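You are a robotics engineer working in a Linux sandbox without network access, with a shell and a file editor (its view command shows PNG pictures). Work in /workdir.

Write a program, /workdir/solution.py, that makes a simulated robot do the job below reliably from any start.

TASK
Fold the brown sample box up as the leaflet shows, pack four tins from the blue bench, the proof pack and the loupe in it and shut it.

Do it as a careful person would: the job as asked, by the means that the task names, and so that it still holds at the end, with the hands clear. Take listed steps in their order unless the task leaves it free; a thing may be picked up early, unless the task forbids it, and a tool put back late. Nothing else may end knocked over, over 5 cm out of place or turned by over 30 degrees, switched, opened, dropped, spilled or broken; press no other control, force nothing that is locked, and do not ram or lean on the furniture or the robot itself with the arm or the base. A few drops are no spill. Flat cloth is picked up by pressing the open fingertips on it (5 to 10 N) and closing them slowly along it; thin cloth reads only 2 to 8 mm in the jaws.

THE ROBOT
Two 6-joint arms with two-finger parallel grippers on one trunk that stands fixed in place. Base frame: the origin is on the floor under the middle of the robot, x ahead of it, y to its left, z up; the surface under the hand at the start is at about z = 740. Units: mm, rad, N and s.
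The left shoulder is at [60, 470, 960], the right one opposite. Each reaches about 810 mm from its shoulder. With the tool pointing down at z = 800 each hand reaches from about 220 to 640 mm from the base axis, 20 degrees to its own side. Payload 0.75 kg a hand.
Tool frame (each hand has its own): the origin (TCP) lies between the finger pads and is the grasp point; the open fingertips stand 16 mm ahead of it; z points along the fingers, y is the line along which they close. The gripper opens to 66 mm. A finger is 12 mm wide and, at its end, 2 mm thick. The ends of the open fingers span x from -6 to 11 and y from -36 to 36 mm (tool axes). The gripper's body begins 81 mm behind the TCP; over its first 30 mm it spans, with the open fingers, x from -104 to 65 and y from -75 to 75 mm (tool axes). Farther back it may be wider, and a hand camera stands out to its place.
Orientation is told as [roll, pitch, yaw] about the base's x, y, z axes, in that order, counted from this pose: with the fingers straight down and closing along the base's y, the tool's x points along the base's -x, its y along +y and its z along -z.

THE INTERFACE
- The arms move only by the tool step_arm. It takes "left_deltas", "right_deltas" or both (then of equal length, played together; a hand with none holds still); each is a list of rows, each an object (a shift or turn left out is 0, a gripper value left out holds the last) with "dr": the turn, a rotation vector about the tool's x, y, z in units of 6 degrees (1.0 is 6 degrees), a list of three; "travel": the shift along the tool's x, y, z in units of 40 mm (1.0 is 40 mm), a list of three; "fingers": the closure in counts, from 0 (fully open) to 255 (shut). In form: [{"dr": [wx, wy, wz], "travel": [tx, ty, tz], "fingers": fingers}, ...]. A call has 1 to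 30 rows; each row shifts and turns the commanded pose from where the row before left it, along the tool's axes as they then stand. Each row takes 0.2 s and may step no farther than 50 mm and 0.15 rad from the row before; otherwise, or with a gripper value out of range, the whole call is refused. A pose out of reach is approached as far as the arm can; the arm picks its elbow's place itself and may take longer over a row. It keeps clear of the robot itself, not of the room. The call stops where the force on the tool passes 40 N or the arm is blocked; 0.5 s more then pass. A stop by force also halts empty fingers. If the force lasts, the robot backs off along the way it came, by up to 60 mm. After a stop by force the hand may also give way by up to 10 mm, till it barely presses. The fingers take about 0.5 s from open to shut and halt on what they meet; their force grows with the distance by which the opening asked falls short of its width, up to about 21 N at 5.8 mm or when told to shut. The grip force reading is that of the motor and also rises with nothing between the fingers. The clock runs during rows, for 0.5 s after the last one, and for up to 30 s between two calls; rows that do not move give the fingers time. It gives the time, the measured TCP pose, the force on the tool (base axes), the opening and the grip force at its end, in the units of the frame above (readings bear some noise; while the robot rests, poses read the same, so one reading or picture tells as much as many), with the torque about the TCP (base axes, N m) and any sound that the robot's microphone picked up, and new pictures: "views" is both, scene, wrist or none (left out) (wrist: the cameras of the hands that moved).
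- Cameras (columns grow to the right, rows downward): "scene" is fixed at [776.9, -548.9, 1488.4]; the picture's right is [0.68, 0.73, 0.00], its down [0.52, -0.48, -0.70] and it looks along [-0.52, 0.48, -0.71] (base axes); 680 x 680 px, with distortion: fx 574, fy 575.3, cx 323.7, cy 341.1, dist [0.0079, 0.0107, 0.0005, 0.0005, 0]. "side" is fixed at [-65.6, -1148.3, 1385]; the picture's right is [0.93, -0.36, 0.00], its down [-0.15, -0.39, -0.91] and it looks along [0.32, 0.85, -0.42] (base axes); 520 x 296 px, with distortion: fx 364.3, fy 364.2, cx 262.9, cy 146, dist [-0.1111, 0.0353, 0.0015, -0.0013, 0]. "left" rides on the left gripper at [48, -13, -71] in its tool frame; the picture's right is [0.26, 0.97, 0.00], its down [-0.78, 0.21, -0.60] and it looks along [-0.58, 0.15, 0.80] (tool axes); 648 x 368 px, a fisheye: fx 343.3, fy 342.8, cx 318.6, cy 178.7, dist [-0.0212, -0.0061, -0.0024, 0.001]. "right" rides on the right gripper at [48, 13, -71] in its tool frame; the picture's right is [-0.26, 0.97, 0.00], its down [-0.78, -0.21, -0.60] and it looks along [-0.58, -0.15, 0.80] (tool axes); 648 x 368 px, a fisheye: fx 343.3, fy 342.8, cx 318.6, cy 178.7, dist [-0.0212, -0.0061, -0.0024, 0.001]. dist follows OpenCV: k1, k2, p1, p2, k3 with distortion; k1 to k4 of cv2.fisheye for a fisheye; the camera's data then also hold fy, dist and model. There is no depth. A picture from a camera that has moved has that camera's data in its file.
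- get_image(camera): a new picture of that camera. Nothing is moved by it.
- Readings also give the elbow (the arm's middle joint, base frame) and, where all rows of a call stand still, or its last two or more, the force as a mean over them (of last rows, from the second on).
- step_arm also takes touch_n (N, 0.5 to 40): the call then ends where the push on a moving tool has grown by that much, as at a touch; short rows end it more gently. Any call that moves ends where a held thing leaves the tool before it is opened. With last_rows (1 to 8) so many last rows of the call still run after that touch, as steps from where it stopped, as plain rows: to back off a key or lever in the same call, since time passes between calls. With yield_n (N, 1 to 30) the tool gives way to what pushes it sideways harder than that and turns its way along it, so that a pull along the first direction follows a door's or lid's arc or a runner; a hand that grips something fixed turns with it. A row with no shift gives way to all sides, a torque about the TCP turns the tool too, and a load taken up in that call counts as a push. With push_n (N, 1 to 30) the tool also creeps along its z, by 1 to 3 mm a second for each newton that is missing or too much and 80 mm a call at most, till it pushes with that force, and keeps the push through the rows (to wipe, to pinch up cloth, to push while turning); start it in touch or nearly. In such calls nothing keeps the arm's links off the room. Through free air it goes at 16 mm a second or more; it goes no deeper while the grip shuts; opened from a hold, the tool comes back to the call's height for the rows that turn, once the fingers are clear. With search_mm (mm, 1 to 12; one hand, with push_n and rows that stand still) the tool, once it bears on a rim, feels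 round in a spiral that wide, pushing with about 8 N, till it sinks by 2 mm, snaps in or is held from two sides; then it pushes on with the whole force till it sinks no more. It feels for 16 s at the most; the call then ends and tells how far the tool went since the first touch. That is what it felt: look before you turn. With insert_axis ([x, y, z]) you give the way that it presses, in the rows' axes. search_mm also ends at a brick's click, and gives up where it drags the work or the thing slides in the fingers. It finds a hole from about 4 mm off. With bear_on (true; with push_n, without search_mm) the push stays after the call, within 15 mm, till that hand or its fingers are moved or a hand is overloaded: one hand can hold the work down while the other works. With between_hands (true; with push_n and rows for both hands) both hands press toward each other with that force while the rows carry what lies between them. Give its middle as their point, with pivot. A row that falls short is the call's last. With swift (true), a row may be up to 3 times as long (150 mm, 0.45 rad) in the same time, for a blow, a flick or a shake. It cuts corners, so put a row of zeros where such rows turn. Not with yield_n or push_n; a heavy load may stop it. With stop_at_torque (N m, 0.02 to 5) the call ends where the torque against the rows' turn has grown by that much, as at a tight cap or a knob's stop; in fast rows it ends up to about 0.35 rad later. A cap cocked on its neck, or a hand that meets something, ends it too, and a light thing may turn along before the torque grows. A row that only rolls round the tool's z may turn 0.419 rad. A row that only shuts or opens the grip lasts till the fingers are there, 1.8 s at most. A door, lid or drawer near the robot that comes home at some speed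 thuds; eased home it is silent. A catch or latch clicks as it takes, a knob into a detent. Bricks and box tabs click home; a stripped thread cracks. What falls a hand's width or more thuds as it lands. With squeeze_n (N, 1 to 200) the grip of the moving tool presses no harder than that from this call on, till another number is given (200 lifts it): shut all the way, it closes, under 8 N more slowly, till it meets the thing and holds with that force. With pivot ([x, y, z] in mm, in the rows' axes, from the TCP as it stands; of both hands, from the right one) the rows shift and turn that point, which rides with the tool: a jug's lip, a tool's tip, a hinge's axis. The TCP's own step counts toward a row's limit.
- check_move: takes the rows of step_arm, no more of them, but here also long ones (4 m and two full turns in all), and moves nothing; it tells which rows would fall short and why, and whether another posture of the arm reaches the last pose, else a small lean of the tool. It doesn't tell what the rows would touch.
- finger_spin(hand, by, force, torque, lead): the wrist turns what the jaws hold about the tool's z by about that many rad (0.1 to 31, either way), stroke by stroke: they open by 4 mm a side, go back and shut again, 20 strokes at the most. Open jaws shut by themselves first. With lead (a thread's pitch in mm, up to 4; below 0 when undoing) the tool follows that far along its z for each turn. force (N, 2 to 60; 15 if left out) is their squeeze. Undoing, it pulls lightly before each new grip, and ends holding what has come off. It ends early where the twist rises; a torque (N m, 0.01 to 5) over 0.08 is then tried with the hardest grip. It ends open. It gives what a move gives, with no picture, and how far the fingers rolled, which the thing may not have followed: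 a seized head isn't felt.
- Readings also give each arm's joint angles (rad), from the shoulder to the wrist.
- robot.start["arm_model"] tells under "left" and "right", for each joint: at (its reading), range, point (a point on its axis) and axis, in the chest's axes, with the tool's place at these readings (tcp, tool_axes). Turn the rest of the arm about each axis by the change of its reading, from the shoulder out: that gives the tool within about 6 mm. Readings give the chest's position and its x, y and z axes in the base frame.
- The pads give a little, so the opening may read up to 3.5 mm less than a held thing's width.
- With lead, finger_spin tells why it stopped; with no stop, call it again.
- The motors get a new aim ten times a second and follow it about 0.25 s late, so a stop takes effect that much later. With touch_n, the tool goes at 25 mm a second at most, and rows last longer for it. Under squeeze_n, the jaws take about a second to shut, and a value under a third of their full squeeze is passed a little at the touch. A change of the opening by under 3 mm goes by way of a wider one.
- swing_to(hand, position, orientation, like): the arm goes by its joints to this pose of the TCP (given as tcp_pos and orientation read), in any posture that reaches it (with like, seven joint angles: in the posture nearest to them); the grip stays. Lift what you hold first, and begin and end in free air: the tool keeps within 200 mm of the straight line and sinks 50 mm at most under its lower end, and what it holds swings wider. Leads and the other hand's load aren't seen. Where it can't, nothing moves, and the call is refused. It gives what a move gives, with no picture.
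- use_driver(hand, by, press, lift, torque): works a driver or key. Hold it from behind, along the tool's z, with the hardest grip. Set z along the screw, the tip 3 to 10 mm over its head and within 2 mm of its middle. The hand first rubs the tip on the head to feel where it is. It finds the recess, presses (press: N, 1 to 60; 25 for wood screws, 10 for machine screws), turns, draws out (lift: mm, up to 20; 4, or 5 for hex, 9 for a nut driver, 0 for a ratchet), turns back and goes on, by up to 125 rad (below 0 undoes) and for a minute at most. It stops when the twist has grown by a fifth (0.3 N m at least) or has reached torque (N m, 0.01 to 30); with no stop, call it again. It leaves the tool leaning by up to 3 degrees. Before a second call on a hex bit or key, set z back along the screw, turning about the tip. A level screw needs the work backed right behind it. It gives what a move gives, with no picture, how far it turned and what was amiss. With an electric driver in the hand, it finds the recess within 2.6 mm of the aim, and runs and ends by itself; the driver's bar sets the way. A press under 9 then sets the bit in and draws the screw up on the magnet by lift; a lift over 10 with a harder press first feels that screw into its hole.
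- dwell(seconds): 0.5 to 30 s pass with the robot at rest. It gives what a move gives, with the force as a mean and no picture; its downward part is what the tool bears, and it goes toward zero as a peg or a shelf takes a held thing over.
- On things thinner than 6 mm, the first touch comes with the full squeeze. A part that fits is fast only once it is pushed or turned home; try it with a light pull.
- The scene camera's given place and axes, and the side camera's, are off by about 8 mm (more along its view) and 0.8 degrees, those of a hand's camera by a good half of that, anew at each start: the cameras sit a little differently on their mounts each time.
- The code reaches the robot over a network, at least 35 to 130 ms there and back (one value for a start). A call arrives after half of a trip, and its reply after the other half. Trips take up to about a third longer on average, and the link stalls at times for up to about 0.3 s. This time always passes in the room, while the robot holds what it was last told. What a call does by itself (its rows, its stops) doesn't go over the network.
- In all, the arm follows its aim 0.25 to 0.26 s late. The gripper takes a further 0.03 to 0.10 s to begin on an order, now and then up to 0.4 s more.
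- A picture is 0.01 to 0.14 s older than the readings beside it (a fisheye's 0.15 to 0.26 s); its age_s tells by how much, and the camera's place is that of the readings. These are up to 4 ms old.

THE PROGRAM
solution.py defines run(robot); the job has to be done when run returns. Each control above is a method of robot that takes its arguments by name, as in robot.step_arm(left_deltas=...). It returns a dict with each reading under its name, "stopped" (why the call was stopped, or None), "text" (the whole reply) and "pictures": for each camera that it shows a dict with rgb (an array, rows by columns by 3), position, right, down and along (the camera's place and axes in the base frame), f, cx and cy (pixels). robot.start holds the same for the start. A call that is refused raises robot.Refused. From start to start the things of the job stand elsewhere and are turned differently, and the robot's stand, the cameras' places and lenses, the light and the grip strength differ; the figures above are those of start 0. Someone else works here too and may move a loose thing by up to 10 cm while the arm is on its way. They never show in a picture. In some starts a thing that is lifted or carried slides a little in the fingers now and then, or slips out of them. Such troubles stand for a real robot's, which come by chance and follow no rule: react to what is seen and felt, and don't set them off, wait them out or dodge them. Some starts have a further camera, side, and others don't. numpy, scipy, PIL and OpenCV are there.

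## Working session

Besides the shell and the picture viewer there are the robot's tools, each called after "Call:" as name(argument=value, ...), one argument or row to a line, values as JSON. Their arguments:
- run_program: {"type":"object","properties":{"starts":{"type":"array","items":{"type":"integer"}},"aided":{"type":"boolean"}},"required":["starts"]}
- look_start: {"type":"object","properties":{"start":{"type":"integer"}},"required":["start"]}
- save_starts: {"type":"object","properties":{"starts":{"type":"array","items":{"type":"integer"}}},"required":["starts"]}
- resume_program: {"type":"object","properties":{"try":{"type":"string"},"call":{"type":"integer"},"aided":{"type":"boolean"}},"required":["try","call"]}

Start 0 reads:
time_s: 0.0
left_tcp_pos: [348.3, 54.3, 996.5]
left_orientation: [0.015, 0.009, -0.004]
left_ft_force: [0.0, -0.3, -0.3]
left_torque: [-0.01, 0.04, -0.02]
left_opening: 66.0
left_grasp_force: 0.0
left_joint angles: [0.965, 0.56, 0.0, 0.965, 0.0, 1.635, 0.96]
left_elbow: [180.0, 298.2, 1183.0]
right_tcp_pos: [391.6, -266.9, 1043.3]
right_orientation: [-0.009, 0.012, 0.003]
right_ft_force: [-0.6, 0.1, -0.4]
right_torque: [0.02, 0.04, -0.03]
right_opening: 66.0
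right_grasp_force: 0.0
right_joint angles: [0.55, 0.11, 0.0, 1.489, -0.002, 1.559, 0.546]
right_elbow: [137.9, -422.1, 1252.0]
chest position: [-0.0, 0.1, 960.0]
chest axes: [[1.0, 0.0, 0.0], [0.0, 1.0, 0.0], [0.0, 0.0, 1.0]]
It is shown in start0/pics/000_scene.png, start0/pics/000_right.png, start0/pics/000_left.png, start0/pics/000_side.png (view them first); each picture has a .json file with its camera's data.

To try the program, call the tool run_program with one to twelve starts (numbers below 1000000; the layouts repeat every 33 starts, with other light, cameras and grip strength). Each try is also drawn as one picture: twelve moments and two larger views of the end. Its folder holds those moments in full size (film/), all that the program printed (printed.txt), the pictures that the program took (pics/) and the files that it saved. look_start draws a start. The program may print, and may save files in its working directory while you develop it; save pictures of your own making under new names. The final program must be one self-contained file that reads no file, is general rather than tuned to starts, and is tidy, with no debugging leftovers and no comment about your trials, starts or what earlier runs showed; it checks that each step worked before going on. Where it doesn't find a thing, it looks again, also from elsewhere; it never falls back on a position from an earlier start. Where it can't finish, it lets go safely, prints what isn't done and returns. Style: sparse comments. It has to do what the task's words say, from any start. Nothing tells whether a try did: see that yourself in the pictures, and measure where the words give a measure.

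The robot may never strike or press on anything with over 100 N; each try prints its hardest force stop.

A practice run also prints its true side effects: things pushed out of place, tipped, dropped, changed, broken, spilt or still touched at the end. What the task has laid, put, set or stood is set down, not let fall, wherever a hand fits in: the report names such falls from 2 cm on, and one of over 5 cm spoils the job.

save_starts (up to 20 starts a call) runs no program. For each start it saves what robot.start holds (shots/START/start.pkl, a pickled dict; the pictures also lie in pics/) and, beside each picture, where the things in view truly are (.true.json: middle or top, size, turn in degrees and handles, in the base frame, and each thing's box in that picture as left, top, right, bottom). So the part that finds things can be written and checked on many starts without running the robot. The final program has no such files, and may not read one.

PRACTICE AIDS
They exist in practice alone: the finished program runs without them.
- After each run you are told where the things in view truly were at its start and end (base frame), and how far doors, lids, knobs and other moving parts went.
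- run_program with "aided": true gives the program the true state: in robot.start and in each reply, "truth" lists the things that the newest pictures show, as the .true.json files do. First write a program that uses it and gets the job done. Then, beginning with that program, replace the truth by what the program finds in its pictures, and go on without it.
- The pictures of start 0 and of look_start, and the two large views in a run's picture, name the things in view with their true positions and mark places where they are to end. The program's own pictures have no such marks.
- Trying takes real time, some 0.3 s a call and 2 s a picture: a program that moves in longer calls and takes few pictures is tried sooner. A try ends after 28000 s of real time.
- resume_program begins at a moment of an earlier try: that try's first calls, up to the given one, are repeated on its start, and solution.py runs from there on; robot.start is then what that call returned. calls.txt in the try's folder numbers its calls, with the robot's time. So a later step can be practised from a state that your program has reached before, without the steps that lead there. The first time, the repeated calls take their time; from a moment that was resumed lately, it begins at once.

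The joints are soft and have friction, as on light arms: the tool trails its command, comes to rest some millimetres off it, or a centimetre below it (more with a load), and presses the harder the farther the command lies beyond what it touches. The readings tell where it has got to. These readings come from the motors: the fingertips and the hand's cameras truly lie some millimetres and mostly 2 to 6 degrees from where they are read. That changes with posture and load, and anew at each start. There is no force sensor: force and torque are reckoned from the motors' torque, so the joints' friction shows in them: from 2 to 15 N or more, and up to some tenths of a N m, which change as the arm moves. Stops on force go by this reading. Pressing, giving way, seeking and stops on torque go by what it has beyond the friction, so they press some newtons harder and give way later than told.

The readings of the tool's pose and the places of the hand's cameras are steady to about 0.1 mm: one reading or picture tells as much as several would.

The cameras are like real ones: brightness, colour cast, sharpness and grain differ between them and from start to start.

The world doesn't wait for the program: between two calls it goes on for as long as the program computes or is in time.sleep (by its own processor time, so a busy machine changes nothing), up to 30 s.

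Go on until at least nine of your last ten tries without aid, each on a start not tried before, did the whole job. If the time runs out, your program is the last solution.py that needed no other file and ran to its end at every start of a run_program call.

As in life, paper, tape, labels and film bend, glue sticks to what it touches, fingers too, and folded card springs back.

```bash
cd /workdir; ls -laR . | head -50; cat start0/pics/*.json; nproc; python3 -c "import cv2, scipy, numpy; print(cv2.__version__, scipy.__version__, numpy.__version__)"
```

```text
.:
total 16
drwxr-xr-x  4 agent agent 4096 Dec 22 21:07 .
drwxr-xr-x 22 root  root  4096 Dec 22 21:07 ..
drwxr-xr-x  2 agent agent 4096 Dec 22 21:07 pics
drwxr-xr-x  3 agent agent 4096 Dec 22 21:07 start0

./pics:
total 8
drwxr-xr-x 2 agent agent 4096 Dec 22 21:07 .
drwxr-xr-x 4 agent agent 4096 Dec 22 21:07 ..

./start0:
total 12
drwxr-xr-x 3 agent agent 4096 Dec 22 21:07 .
drwxr-xr-x 4 agent agent 4096 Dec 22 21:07 ..
drwxr-xr-x 2 agent agent 4096 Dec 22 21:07 pics

./start0/pics:
total 1636
drwxr-xr-x 2 agent agent   4096 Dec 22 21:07 .
drwxr-xr-x 3 agent agent   4096 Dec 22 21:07 ..
-rw-r--r-- 1 agent agent    272 Jan  1  1970 000_left.json
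-rw-r--r-- 1 agent agent 357239 Jan  1  1970 000_left.png
-rw-r--r-- 1 agent agent    276 Jan  1  1970 000_right.json
-rw-r--r-- 1 agent agent 373686 Jan  1  1970 000_right.png
-rw-r--r-- 1 agent agent    272 Jan  1  1970 000_scene.json
-rw-r--r-- 1 agent agent 669668 Jan  1  1970 000_scene.png
-rw-r--r-- 1 agent agent    275 Jan  1  1970 000_side.json
-rw-r--r-- 1 agent agent 238365 Jan  1  1970 000_side.png
{"position": [300.0, 41.6, 1068.2], "right": [-0.2517, 0.9676, 0.0158], "down": [0.7818, 0.1937, 0.5926], "along": [0.5703, 0.1616, -0.8054], "f": 343.3, "cx": 318.6, "cy": 178.7, "fy": 342.8, "dist": [-0.0212, -0.0061, -0.0024, 0.001], "model": "fisheye", "age_s": 0.198}{"position": [345.3, -252.7, 1114.2], "right": [0.2536, 0.9672, -0.0129], "down": [0.7833, -0.1976, 0.5894], "along": [0.5676, -0.1596, -0.8077], "f": 343.3, "cx": 318.6, "cy": 178.7, "fy": 342.8, "dist": [-0.0212, -0.0061, -0.0024, 0.001], "model": "fisheye", "age_s": 0.158}{"position": [776.9, -548.9, 1488.4], "right": [0.682, 0.7313, 0.0], "down": [0.5191, -0.4841, -0.7044], "along": [-0.5152, 0.4805, -0.7098], "f": 574.0, "cx": 323.7, "cy": 341.1, "fy": 575.3, "dist": [0.0079, 0.0107, 0.0005, 0.0005, 0], "model": "radial", "age_s": 0.049}{"position": [-65.6, -1148.3, 1385.0], "right": [0.9343, -0.3565, 0.0], "down": [-0.15, -0.3931, -0.9072], "along": [0.3234, 0.8476, -0.4208], "f": 364.3, "cx": 262.9, "cy": 146.0, "fy": 364.2, "dist": [-0.1111, 0.0353, 0.0015, -0.0013, 0], "model": "radial", "age_s": 0.056}2
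4.12.0 1.16.1 2.3.5
```

View /workdir/start0/pics/000_scene.png

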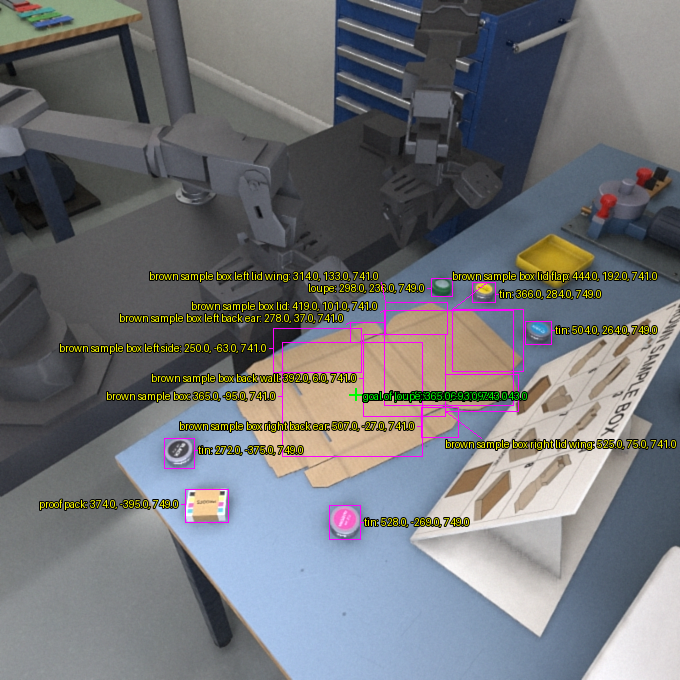

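View /workdir/start0/pics/000_right.png

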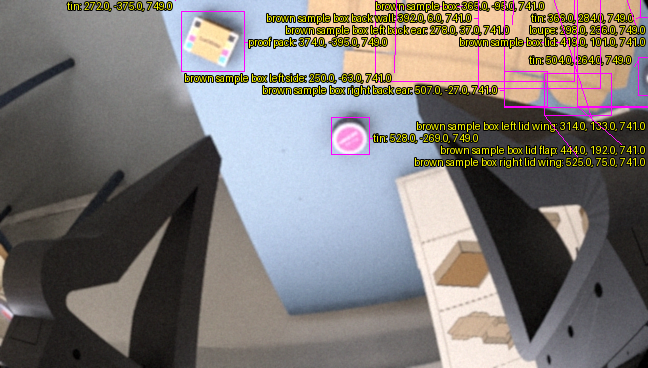

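View /workdir/start0/pics/000_left.png

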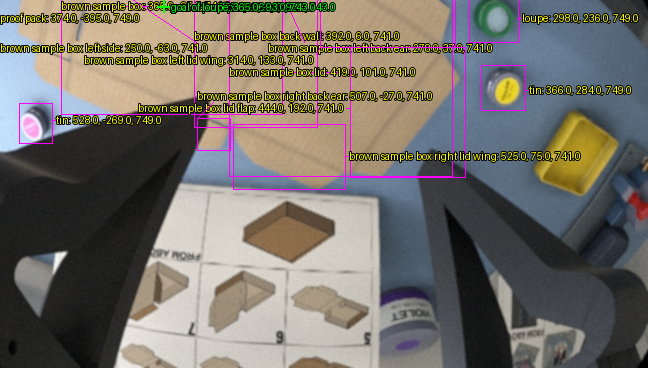

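View /workdir/start0/pics/000_side.png

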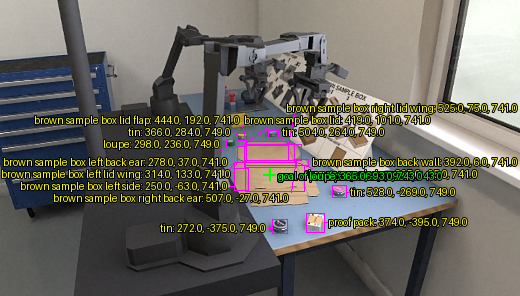

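Call:
save_starts(
  starts=[0,1,2,3,4,5,6,7,8,9,10,11,12,13,14,15,16,17,18,19],
)

```text
shots/0: start.pkl, pics/000_scene.true.json, pics/000_right.true.json, pics/000_left.true.json, pics/000_side.true.json
shots/1: start.pkl, pics/000_scene.true.json, pics/000_right.true.json, pics/000_left.true.json, pics/000_side.true.json
shots/2: start.pkl, pics/000_scene.true.json, pics/000_right.true.json, pics/000_left.true.json, pics/000_side.true.json
shots/3: start.pkl, pics/000_scene.true.json, pics/000_right.true.json, pics/000_left.true.json, pics/000_side.true.json
shots/4: start.pkl, pics/000_scene.true.json, pics/000_right.true.json, pics/000_left.true.json, pics/000_side.true.json
shots/5: start.pkl, pics/000_scene.true.json, pics/000_right.true.json, pics/000_left.true.json, pics/000_side.true.json
shots/6: start.pkl, pics/000_scene.true.json, pics/000_right.true.json, pics/000_left.true.json, pics/000_side.true.json
shots/7: start.pkl, pics/000_scene.true.json, pics/000_right.true.json, pics/000_left.true.json, pics/000_side.true.json
shots/8: start.pkl, pics/000_scene.true.json, pics/000_right.true.json, pics/000_left.true.json, pics/000_side.true.json
shots/9: start.pkl, pics/000_scene.true.json, pics/000_right.true.json, pics/000_left.true.json, pics/000_side.true.json
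shots/10: start.pkl, pics/000_scene.true.json, pics/000_right.true.json, pics/000_left.true.json, pics/000_side.true.json
shots/11: start.pkl, pics/000_scene.true.json, pics/000_right.true.json, pics/000_left.true.json, pics/000_side.true.json
shots/12: start.pkl, pics/000_scene.true.json, pics/000_right.true.json, pics/000_left.true.json, pics/000_side.true.json
shots/13: start.pkl, pics/000_scene.true.json, pics/000_right.true.json, pics/000_left.true.json, pics/000_side.true.json
shots/14: start.pkl, pics/000_scene.true.json, pics/000_right.true.json, pics/000_left.true.json, pics/000_side.true.json
shots/15: start.pkl, pics/000_scene.true.json, pics/000_right.true.json, pics/000_left.true.json, pics/000_side.true.json
shots/16: start.pkl, pics/000_scene.true.json, pics/000_right.true.json, pics/000_left.true.json, pics/000_side.true.json
shots/17: start.pkl, pics/000_scene.true.json, pics/000_right.true.json, pics/000_left.true.json, pics/000_side.true.json
shots/18: start.pkl, pics/000_scene.true.json, pics/000_right.true.json, pics/000_left.true.json, pics/000_side.true.json
shots/19: start.pkl, pics/000_scene.true.json, pics/000_right.true.json, pics/000_left.true.json, pics/000_side.true.json
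```

Call:
save_starts(
  starts=[20,21,22,23,24,25,26,27,28,29,30,31,32],
)

```text
shots/20: start.pkl, pics/000_scene.true.json, pics/000_right.true.json, pics/000_left.true.json, pics/000_side.true.json
shots/21: start.pkl, pics/000_scene.true.json, pics/000_right.true.json, pics/000_left.true.json, pics/000_side.true.json
shots/22: start.pkl, pics/000_scene.true.json, pics/000_right.true.json, pics/000_left.true.json, pics/000_side.true.json
shots/23: start.pkl, pics/000_scene.true.json, pics/000_right.true.json, pics/000_left.true.json, pics/000_side.true.json
shots/24: start.pkl, pics/000_scene.true.json, pics/000_right.true.json, pics/000_left.true.json, pics/000_side.true.json
shots/25: start.pkl, pics/000_scene.true.json, pics/000_right.true.json, pics/000_left.true.json, pics/000_side.true.json
shots/26: start.pkl, pics/000_scene.true.json, pics/000_right.true.json, pics/000_left.true.json, pics/000_side.true.json
shots/27: start.pkl, pics/000_scene.true.json, pics/000_right.true.json, pics/000_left.true.json, pics/000_side.true.json
shots/28: start.pkl, pics/000_scene.true.json, pics/000_right.true.json, pics/000_left.true.json, pics/000_side.true.json
shots/29: start.pkl, pics/000_scene.true.json, pics/000_right.true.json, pics/000_left.true.json, pics/000_side.true.json
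shots/30: start.pkl, pics/000_scene.true.json, pics/000_right.true.json, pics/000_left.true.json, pics/000_side.true.json
shots/31: start.pkl, pics/000_scene.true.json, pics/000_right.true.json, pics/000_left.true.json, pics/000_side.true.json
shots/32: start.pkl, pics/000_scene.true.json, pics/000_right.true.json, pics/000_left.true.json, pics/000_side.true.json
```

```bash
cd /workdir; ls -R shots/0; cat shots/0/pics/000_scene.true.json; echo; python3 -c "
import pickle
d=pickle.load(open('shots/0/start.pkl','rb'))
for k,v in d.items():
    if k=='pictures':
        for c,p in v.items():
            print(c,{a:(b.shape if hasattr(b,'shape') and a=='rgb' else b) for a,b in p.items()})
    else: print(k,':',v)
"
```

```text
shots/0:
pics
start.pkl

shots/0/pics:
000_left.json
000_left.png
000_left.true.json
000_right.json
000_right.png
000_right.true.json
000_scene.json
000_scene.png
000_scene.true.json
000_side.json
000_side.png
000_side.true.json
{"time_s": 0.0, "things": [{"name": "brown sample box", "centre": [365.0, -95.0, 741.0], "size": [193.0, 163.0, 3.0], "yaw": -15.0, "tilt": 0, "foot_top_z": [740.0, 743.0], "box": [282, 342, 422, 456]}, {"name": "tin", "centre": [272.0, -375.0, 749.0], "size": [43.0, 43.0, 19.0], "yaw": -65.0, "tilt": 0, "foot_top_z": [740.0, 759.0], "box": [164, 438, 194, 468]}, {"name": "brown sample box inside", "top": [365.0, -93.0, 743.0], "size": [166.0, 126.0], "yaw": -15.0}, {"name": "tin", "centre": [366.0, 284.0, 749.0], "size": [43.0, 43.0, 19.0], "yaw": -168.0, "tilt": 0, "foot_top_z": [740.0, 759.0], "box": [472, 282, 495, 302]}, {"name": "tin", "centre": [504.0, 264.0, 749.0], "size": [43.0, 43.0, 19.0], "yaw": -177.0, "tilt": 0, "foot_top_z": [740.0, 759.0], "box": [525, 321, 551, 344]}, {"name": "tin", "centre": [528.0, -269.0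, 749.0], "size": [43.0, 43.0, 19.0], "yaw": 114.0, "tilt": 0, "foot_top_z": [740.0, 759.0], "box": [329, 505, 360, 539]}, {"name": "proof pack", "centre": [374.0, -395.0, 749.0], "size": [55.0, 40.0, 18.0], "yaw": -131.0, "tilt": 0, "foot_top_z": [740.0, 758.0], "box": [185, 489, 228, 522]}, {"name": "loupe", "centre": [298.0, 236.0, 749.0], "size": [40.0, 40.0, 19.0], "yaw": -70.0, "tilt": 0, "foot_top_z": [740.0, 759.0], "box": [431, 278, 452, 296]}, {"name": "brown sample box back wall", "centre": [392.0, 6.0, 741.0], "moves": "turns", "axis": [0.96, -0.27, 0.0], "pivot": [386.0, -16.0, 741.0], "now": -0.0, "shut_open": [90.0, 0.0], "box": [363, 334, 445, 416]}, {"name": "brown sample box left back ear", "centre": [278.0, 37.0, 741.0], "handles": [[291.0, 53.0, 741.0]], "moves": "turns", "axis": [0.96, -0.27, 0.0], "pivot": [270.0, 12.0, 741.0], "now": 0.0, "shut_open": [90.0, 0.0], "box": [350, 322, 384, 342]}, {"name": "brown sample box lid", "centre": [419.0, 101.0, 741.0], "moves": "turns", "axis": [0.96, -0.27, 0.0], "pivot": [398.0, 27.0, 741.0], "now": 0.0, "shut_open": [90.0, 0.0], "box": [384, 310, 513, 405]}, {"name": "brown sample box left lid wing", "centre": [314.0, 133.0, 741.0], "handles": [[306.0, 146.0, 741.0]], "moves": "turns", "axis": [0.27, 0.96, 0.0], "pivot": [330.0, 126.0, 741.0], "now": 0.0, "shut_open": [90.0, 0.0], "box": [385, 302, 447, 334]}, {"name": "brown sample box left side", "centre": [250.0, -63.0, 741.0], "moves": "turns", "axis": [0.27, 0.96, 0.0], "pivot": [272.0, -69.0, 741.0], "now": 0.0, "shut_open": [90.0, 0.0], "box": [273, 328, 361, 372]}, {"name": "brown sample box lid flap", "centre": [444.0, 192.0, 741.0], "handles": [[447.0, 203.0, 741.0]], "moves": "turns", "axis": [0.96, -0.27, 0.0], "pivot": [439.0, 175.0, 741.0], "now":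 0.0, "shut_open": [90.0, 0.0], "box": [452, 309, 523, 371]}, {"name": "brown sample box right lid wing", "centre": [525.0, 75.0, 741.0], "handles": [[539.0, 81.0, 741.0]], "moves": "turns", "axis": [-0.27, -0.96, 0.0], "pivot": [507.0, 77.0, 741.0], "now": 0.0, "shut_open": [90.0, 0.0], "box": [445, 374, 518, 411]}, {"name": "brown sample box right back ear", "centre": [507.0, -27.0, 741.0], "handles": [[508.0, -7.0, 741.0]], "moves": "turns", "axis": [0.96, -0.27, 0.0], "pivot": [501.0, -51.0, 741.0], "now": 0.0, "shut_open": [90.0, 0.0], "box": [421, 407, 458, 437]}]}
stopped : None
text : time_s: 0.0
left_tcp_pos: [348.3, 54.3, 996.5]
left_orientation: [0.015, 0.009, -0.004]
left_ft_force: [0.0, -0.3, -0.3]
left_torque: [-0.01, 0.04, -0.02]
left_opening: 66.0
left_grasp_force: 0.0
left_joint angles: [0.965, 0.56, 0.0, 0.965, 0.0, 1.635, 0.96]
left_elbow: [180.0, 298.2, 1183.0]
right_tcp_pos: [391.6, -266.9, 1043.3]
right_orientation: [-0.009, 0.012, 0.003]
right_ft_force: [-0.6, 0.1, -0.4]
right_torque: [0.02, 0.04, -0.03]
right_opening: 66.0
right_grasp_force: 0.0
right_joint angles: [0.55, 0.11, 0.0, 1.489, -0.002, 1.559, 0.546]
right_elbow: [137.9, -422.1, 1252.0]
chest position: [-0.0, 0.1, 960.0]
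chest axes: [[1.0, 0.0, 0.0], [0.0, 1.0, 0.0], [0.0, 0.0, 1.0]]
time_s : 0.0
left_tcp_pos : [348.3, 54.3, 996.5]
left_orientation : [0.015, 0.009, -0.004]
left_ft_force : [0.0, -0.3, -0.3]
left_torque : [-0.01, 0.04, -0.02]
left_opening : 66.0
left_grasp_force : 0.0
left_joint angles : [0.965, 0.56, 0.0, 0.965, 0.0, 1.635, 0.96]
left_elbow : [180.0, 298.2, 1183.0]
right_tcp_pos : [391.6, -266.9, 1043.3]
right_orientation : [-0.009, 0.012, 0.003]
right_ft_force : [-0.6, 0.1, -0.4]
right_torque : [0.02, 0.04, -0.03]
right_opening : 66.0
right_grasp_force : 0.0
right_joint angles : [0.55, 0.11, 0.0, 1.489, -0.002, 1.559, 0.546]
right_elbow : [137.9, -422.1, 1252.0]
chest position : [-0.0, 0.1, 960.0]
chest axes : [[1.0, 0.0, 0.0], [0.0, 1.0, 0.0], [0.0, 0.0, 1.0]]
scene {'position': array([ 776.9, -548.9, 1488.4]), 'right': array([0.682 , 0.7313, 0.    ]), 'down': array([ 0.5191, -0.4841, -0.7044]), 'along': array([-0.5152,  0.4805, -0.7098]), 'f': 574.0, 'cx': 323.7, 'cy': 341.1, 'fy': 575.3, 'dist': array([0.0079, 0.0107, 0.0005, 0.0005, 0.    ]), 'model': 'radial', 'age_s': 0.049, 'rgb': (680, 680, 3)}
right {'position': array([ 345.3, -252.7, 1114.2]), 'right': array([ 0.2536,  0.9672, -0.0129]), 'down': array([ 0.7833, -0.1976,  0.5894]), 'along': array([ 0.5676, -0.1596, -0.8077]), 'f': 343.3, 'cx': 318.6, 'cy': 178.7, 'fy': 342.8, 'dist': array([-0.0212, -0.0061, -0.0024,  0.001 ]), 'model': 'fisheye', 'age_s': 0.158, 'rgb': (368, 648, 3)}
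left {'position': array([ 300. ,   41.6, 1068.2]), 'right': array([-0.2517,  0.9676,  0.0158]), 'down': array([0.7818, 0.1937, 0.5926]), 'along': array([ 0.5703,  0.1616, -0.8054]), 'f': 343.3, 'cx': 318.6, 'cy': 178.7, 'fy': 342.8, 'dist': array([-0.0212, -0.0061, -0.0024,  0.001 ]), 'model': 'fisheye', 'age_s': 0.198, 'rgb': (368, 648, 3)}
side {'position': array([  -65.6, -1148.3,  1385. ]), 'right': array([ 0.9343, -0.3565,  0.    ]), 'down': array([-0.15  , -0.3931, -0.9072]), 'along': array([ 0.3234,  0.8476, -0.4208]), 'f': 364.3, 'cx': 262.9, 'cy': 146.0, 'fy': 364.2, 'dist': array([-0.1111,  0.0353,  0.0015, -0.0013,  0.    ]), 'model': 'radial', 'age_s': 0.056, 'rgb': (296, 520, 3)}
arm_model : {'left': {'at': [0.96482, 0.56008, 0.0, 0.96517, -0.00035, 1.63468, 0.95976], 'range': [[-3.05433, 3.05433], [-1.81514, 1.22173], [0.0, 0.0], [0.03491, 3.10669], [-3.05433, 3.05433], [-1.8326, 2.19911], [-3.05433, 3.05433]], 'point': [[60.0, 470.0, -48.0], [60.0, 470.0, 0.0], [60.0, 470.0, 0.0], [179.5, 297.5, 222.5], [293.3, 133.3, 231.7], [350.2, 51.2, 236.2], [349.1, 52.8, 131.5]], 'axis': [[0.0, 0.0, -1.0], [0.8219, 0.5696, 0.0], [0.0, 0.0, 0.0], [0.8219, 0.5696, 0.0], [-0.569, 0.8211, -0.0456], [0.8219, 0.5696, 0.0003], [0.0102, -0.0152, 0.9998]], 'slides': [False, False, False, False, False, False, False], 'tcp': [348.3, 54.2, 36.5], 'tool_axes': [[-0.9999, 0.0041, 0.0094], [0.0043, 0.9999, 0.0151], [-0.0094, 0.0152, -0.9998]]}, 'right': {'at': [0.5503, 0.10978, 0.0, 1.48929, -0.00087, 1.5584, 0.54681], 'range': [[-3.05433, 3.05433], [-1.81514, 1.22173], [0.0, 0.0], [0.03491, 3.10669], [-3.05433, 3.05433], [-1.8326, 2.19911], [-3.05433, 3.05433]], 'point': [[60.0, -470.0, -48.0], [60.0, -470.0, 0.0], [60.0, -470.0, 0.0], [138.5, -421.9, 291.7], [308.9, -317.3, 286.0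], [394.1, -265.1, 283.2], [392.7, -266.0, 178.5]], 'axis': [[0.0, 0.0, 1.0], [-0.5229, 0.8524, 0.0], [0.0, 0.0, 0.0], [-0.5229, 0.8524, 0.0], [0.852, 0.5227, -0.0282], [-0.5229, 0.8524, -0.0009], [-0.013, -0.009, -0.9999]], 'slides': [False, False, False, False, False, False, False], 'tcp': [391.5, -266.9, 83.5], 'tool_axes': [[-0.9999, -0.0026, 0.0122], [-0.0027, 1.0, -0.009], [-0.0122, -0.009, -0.9999]]}}
```

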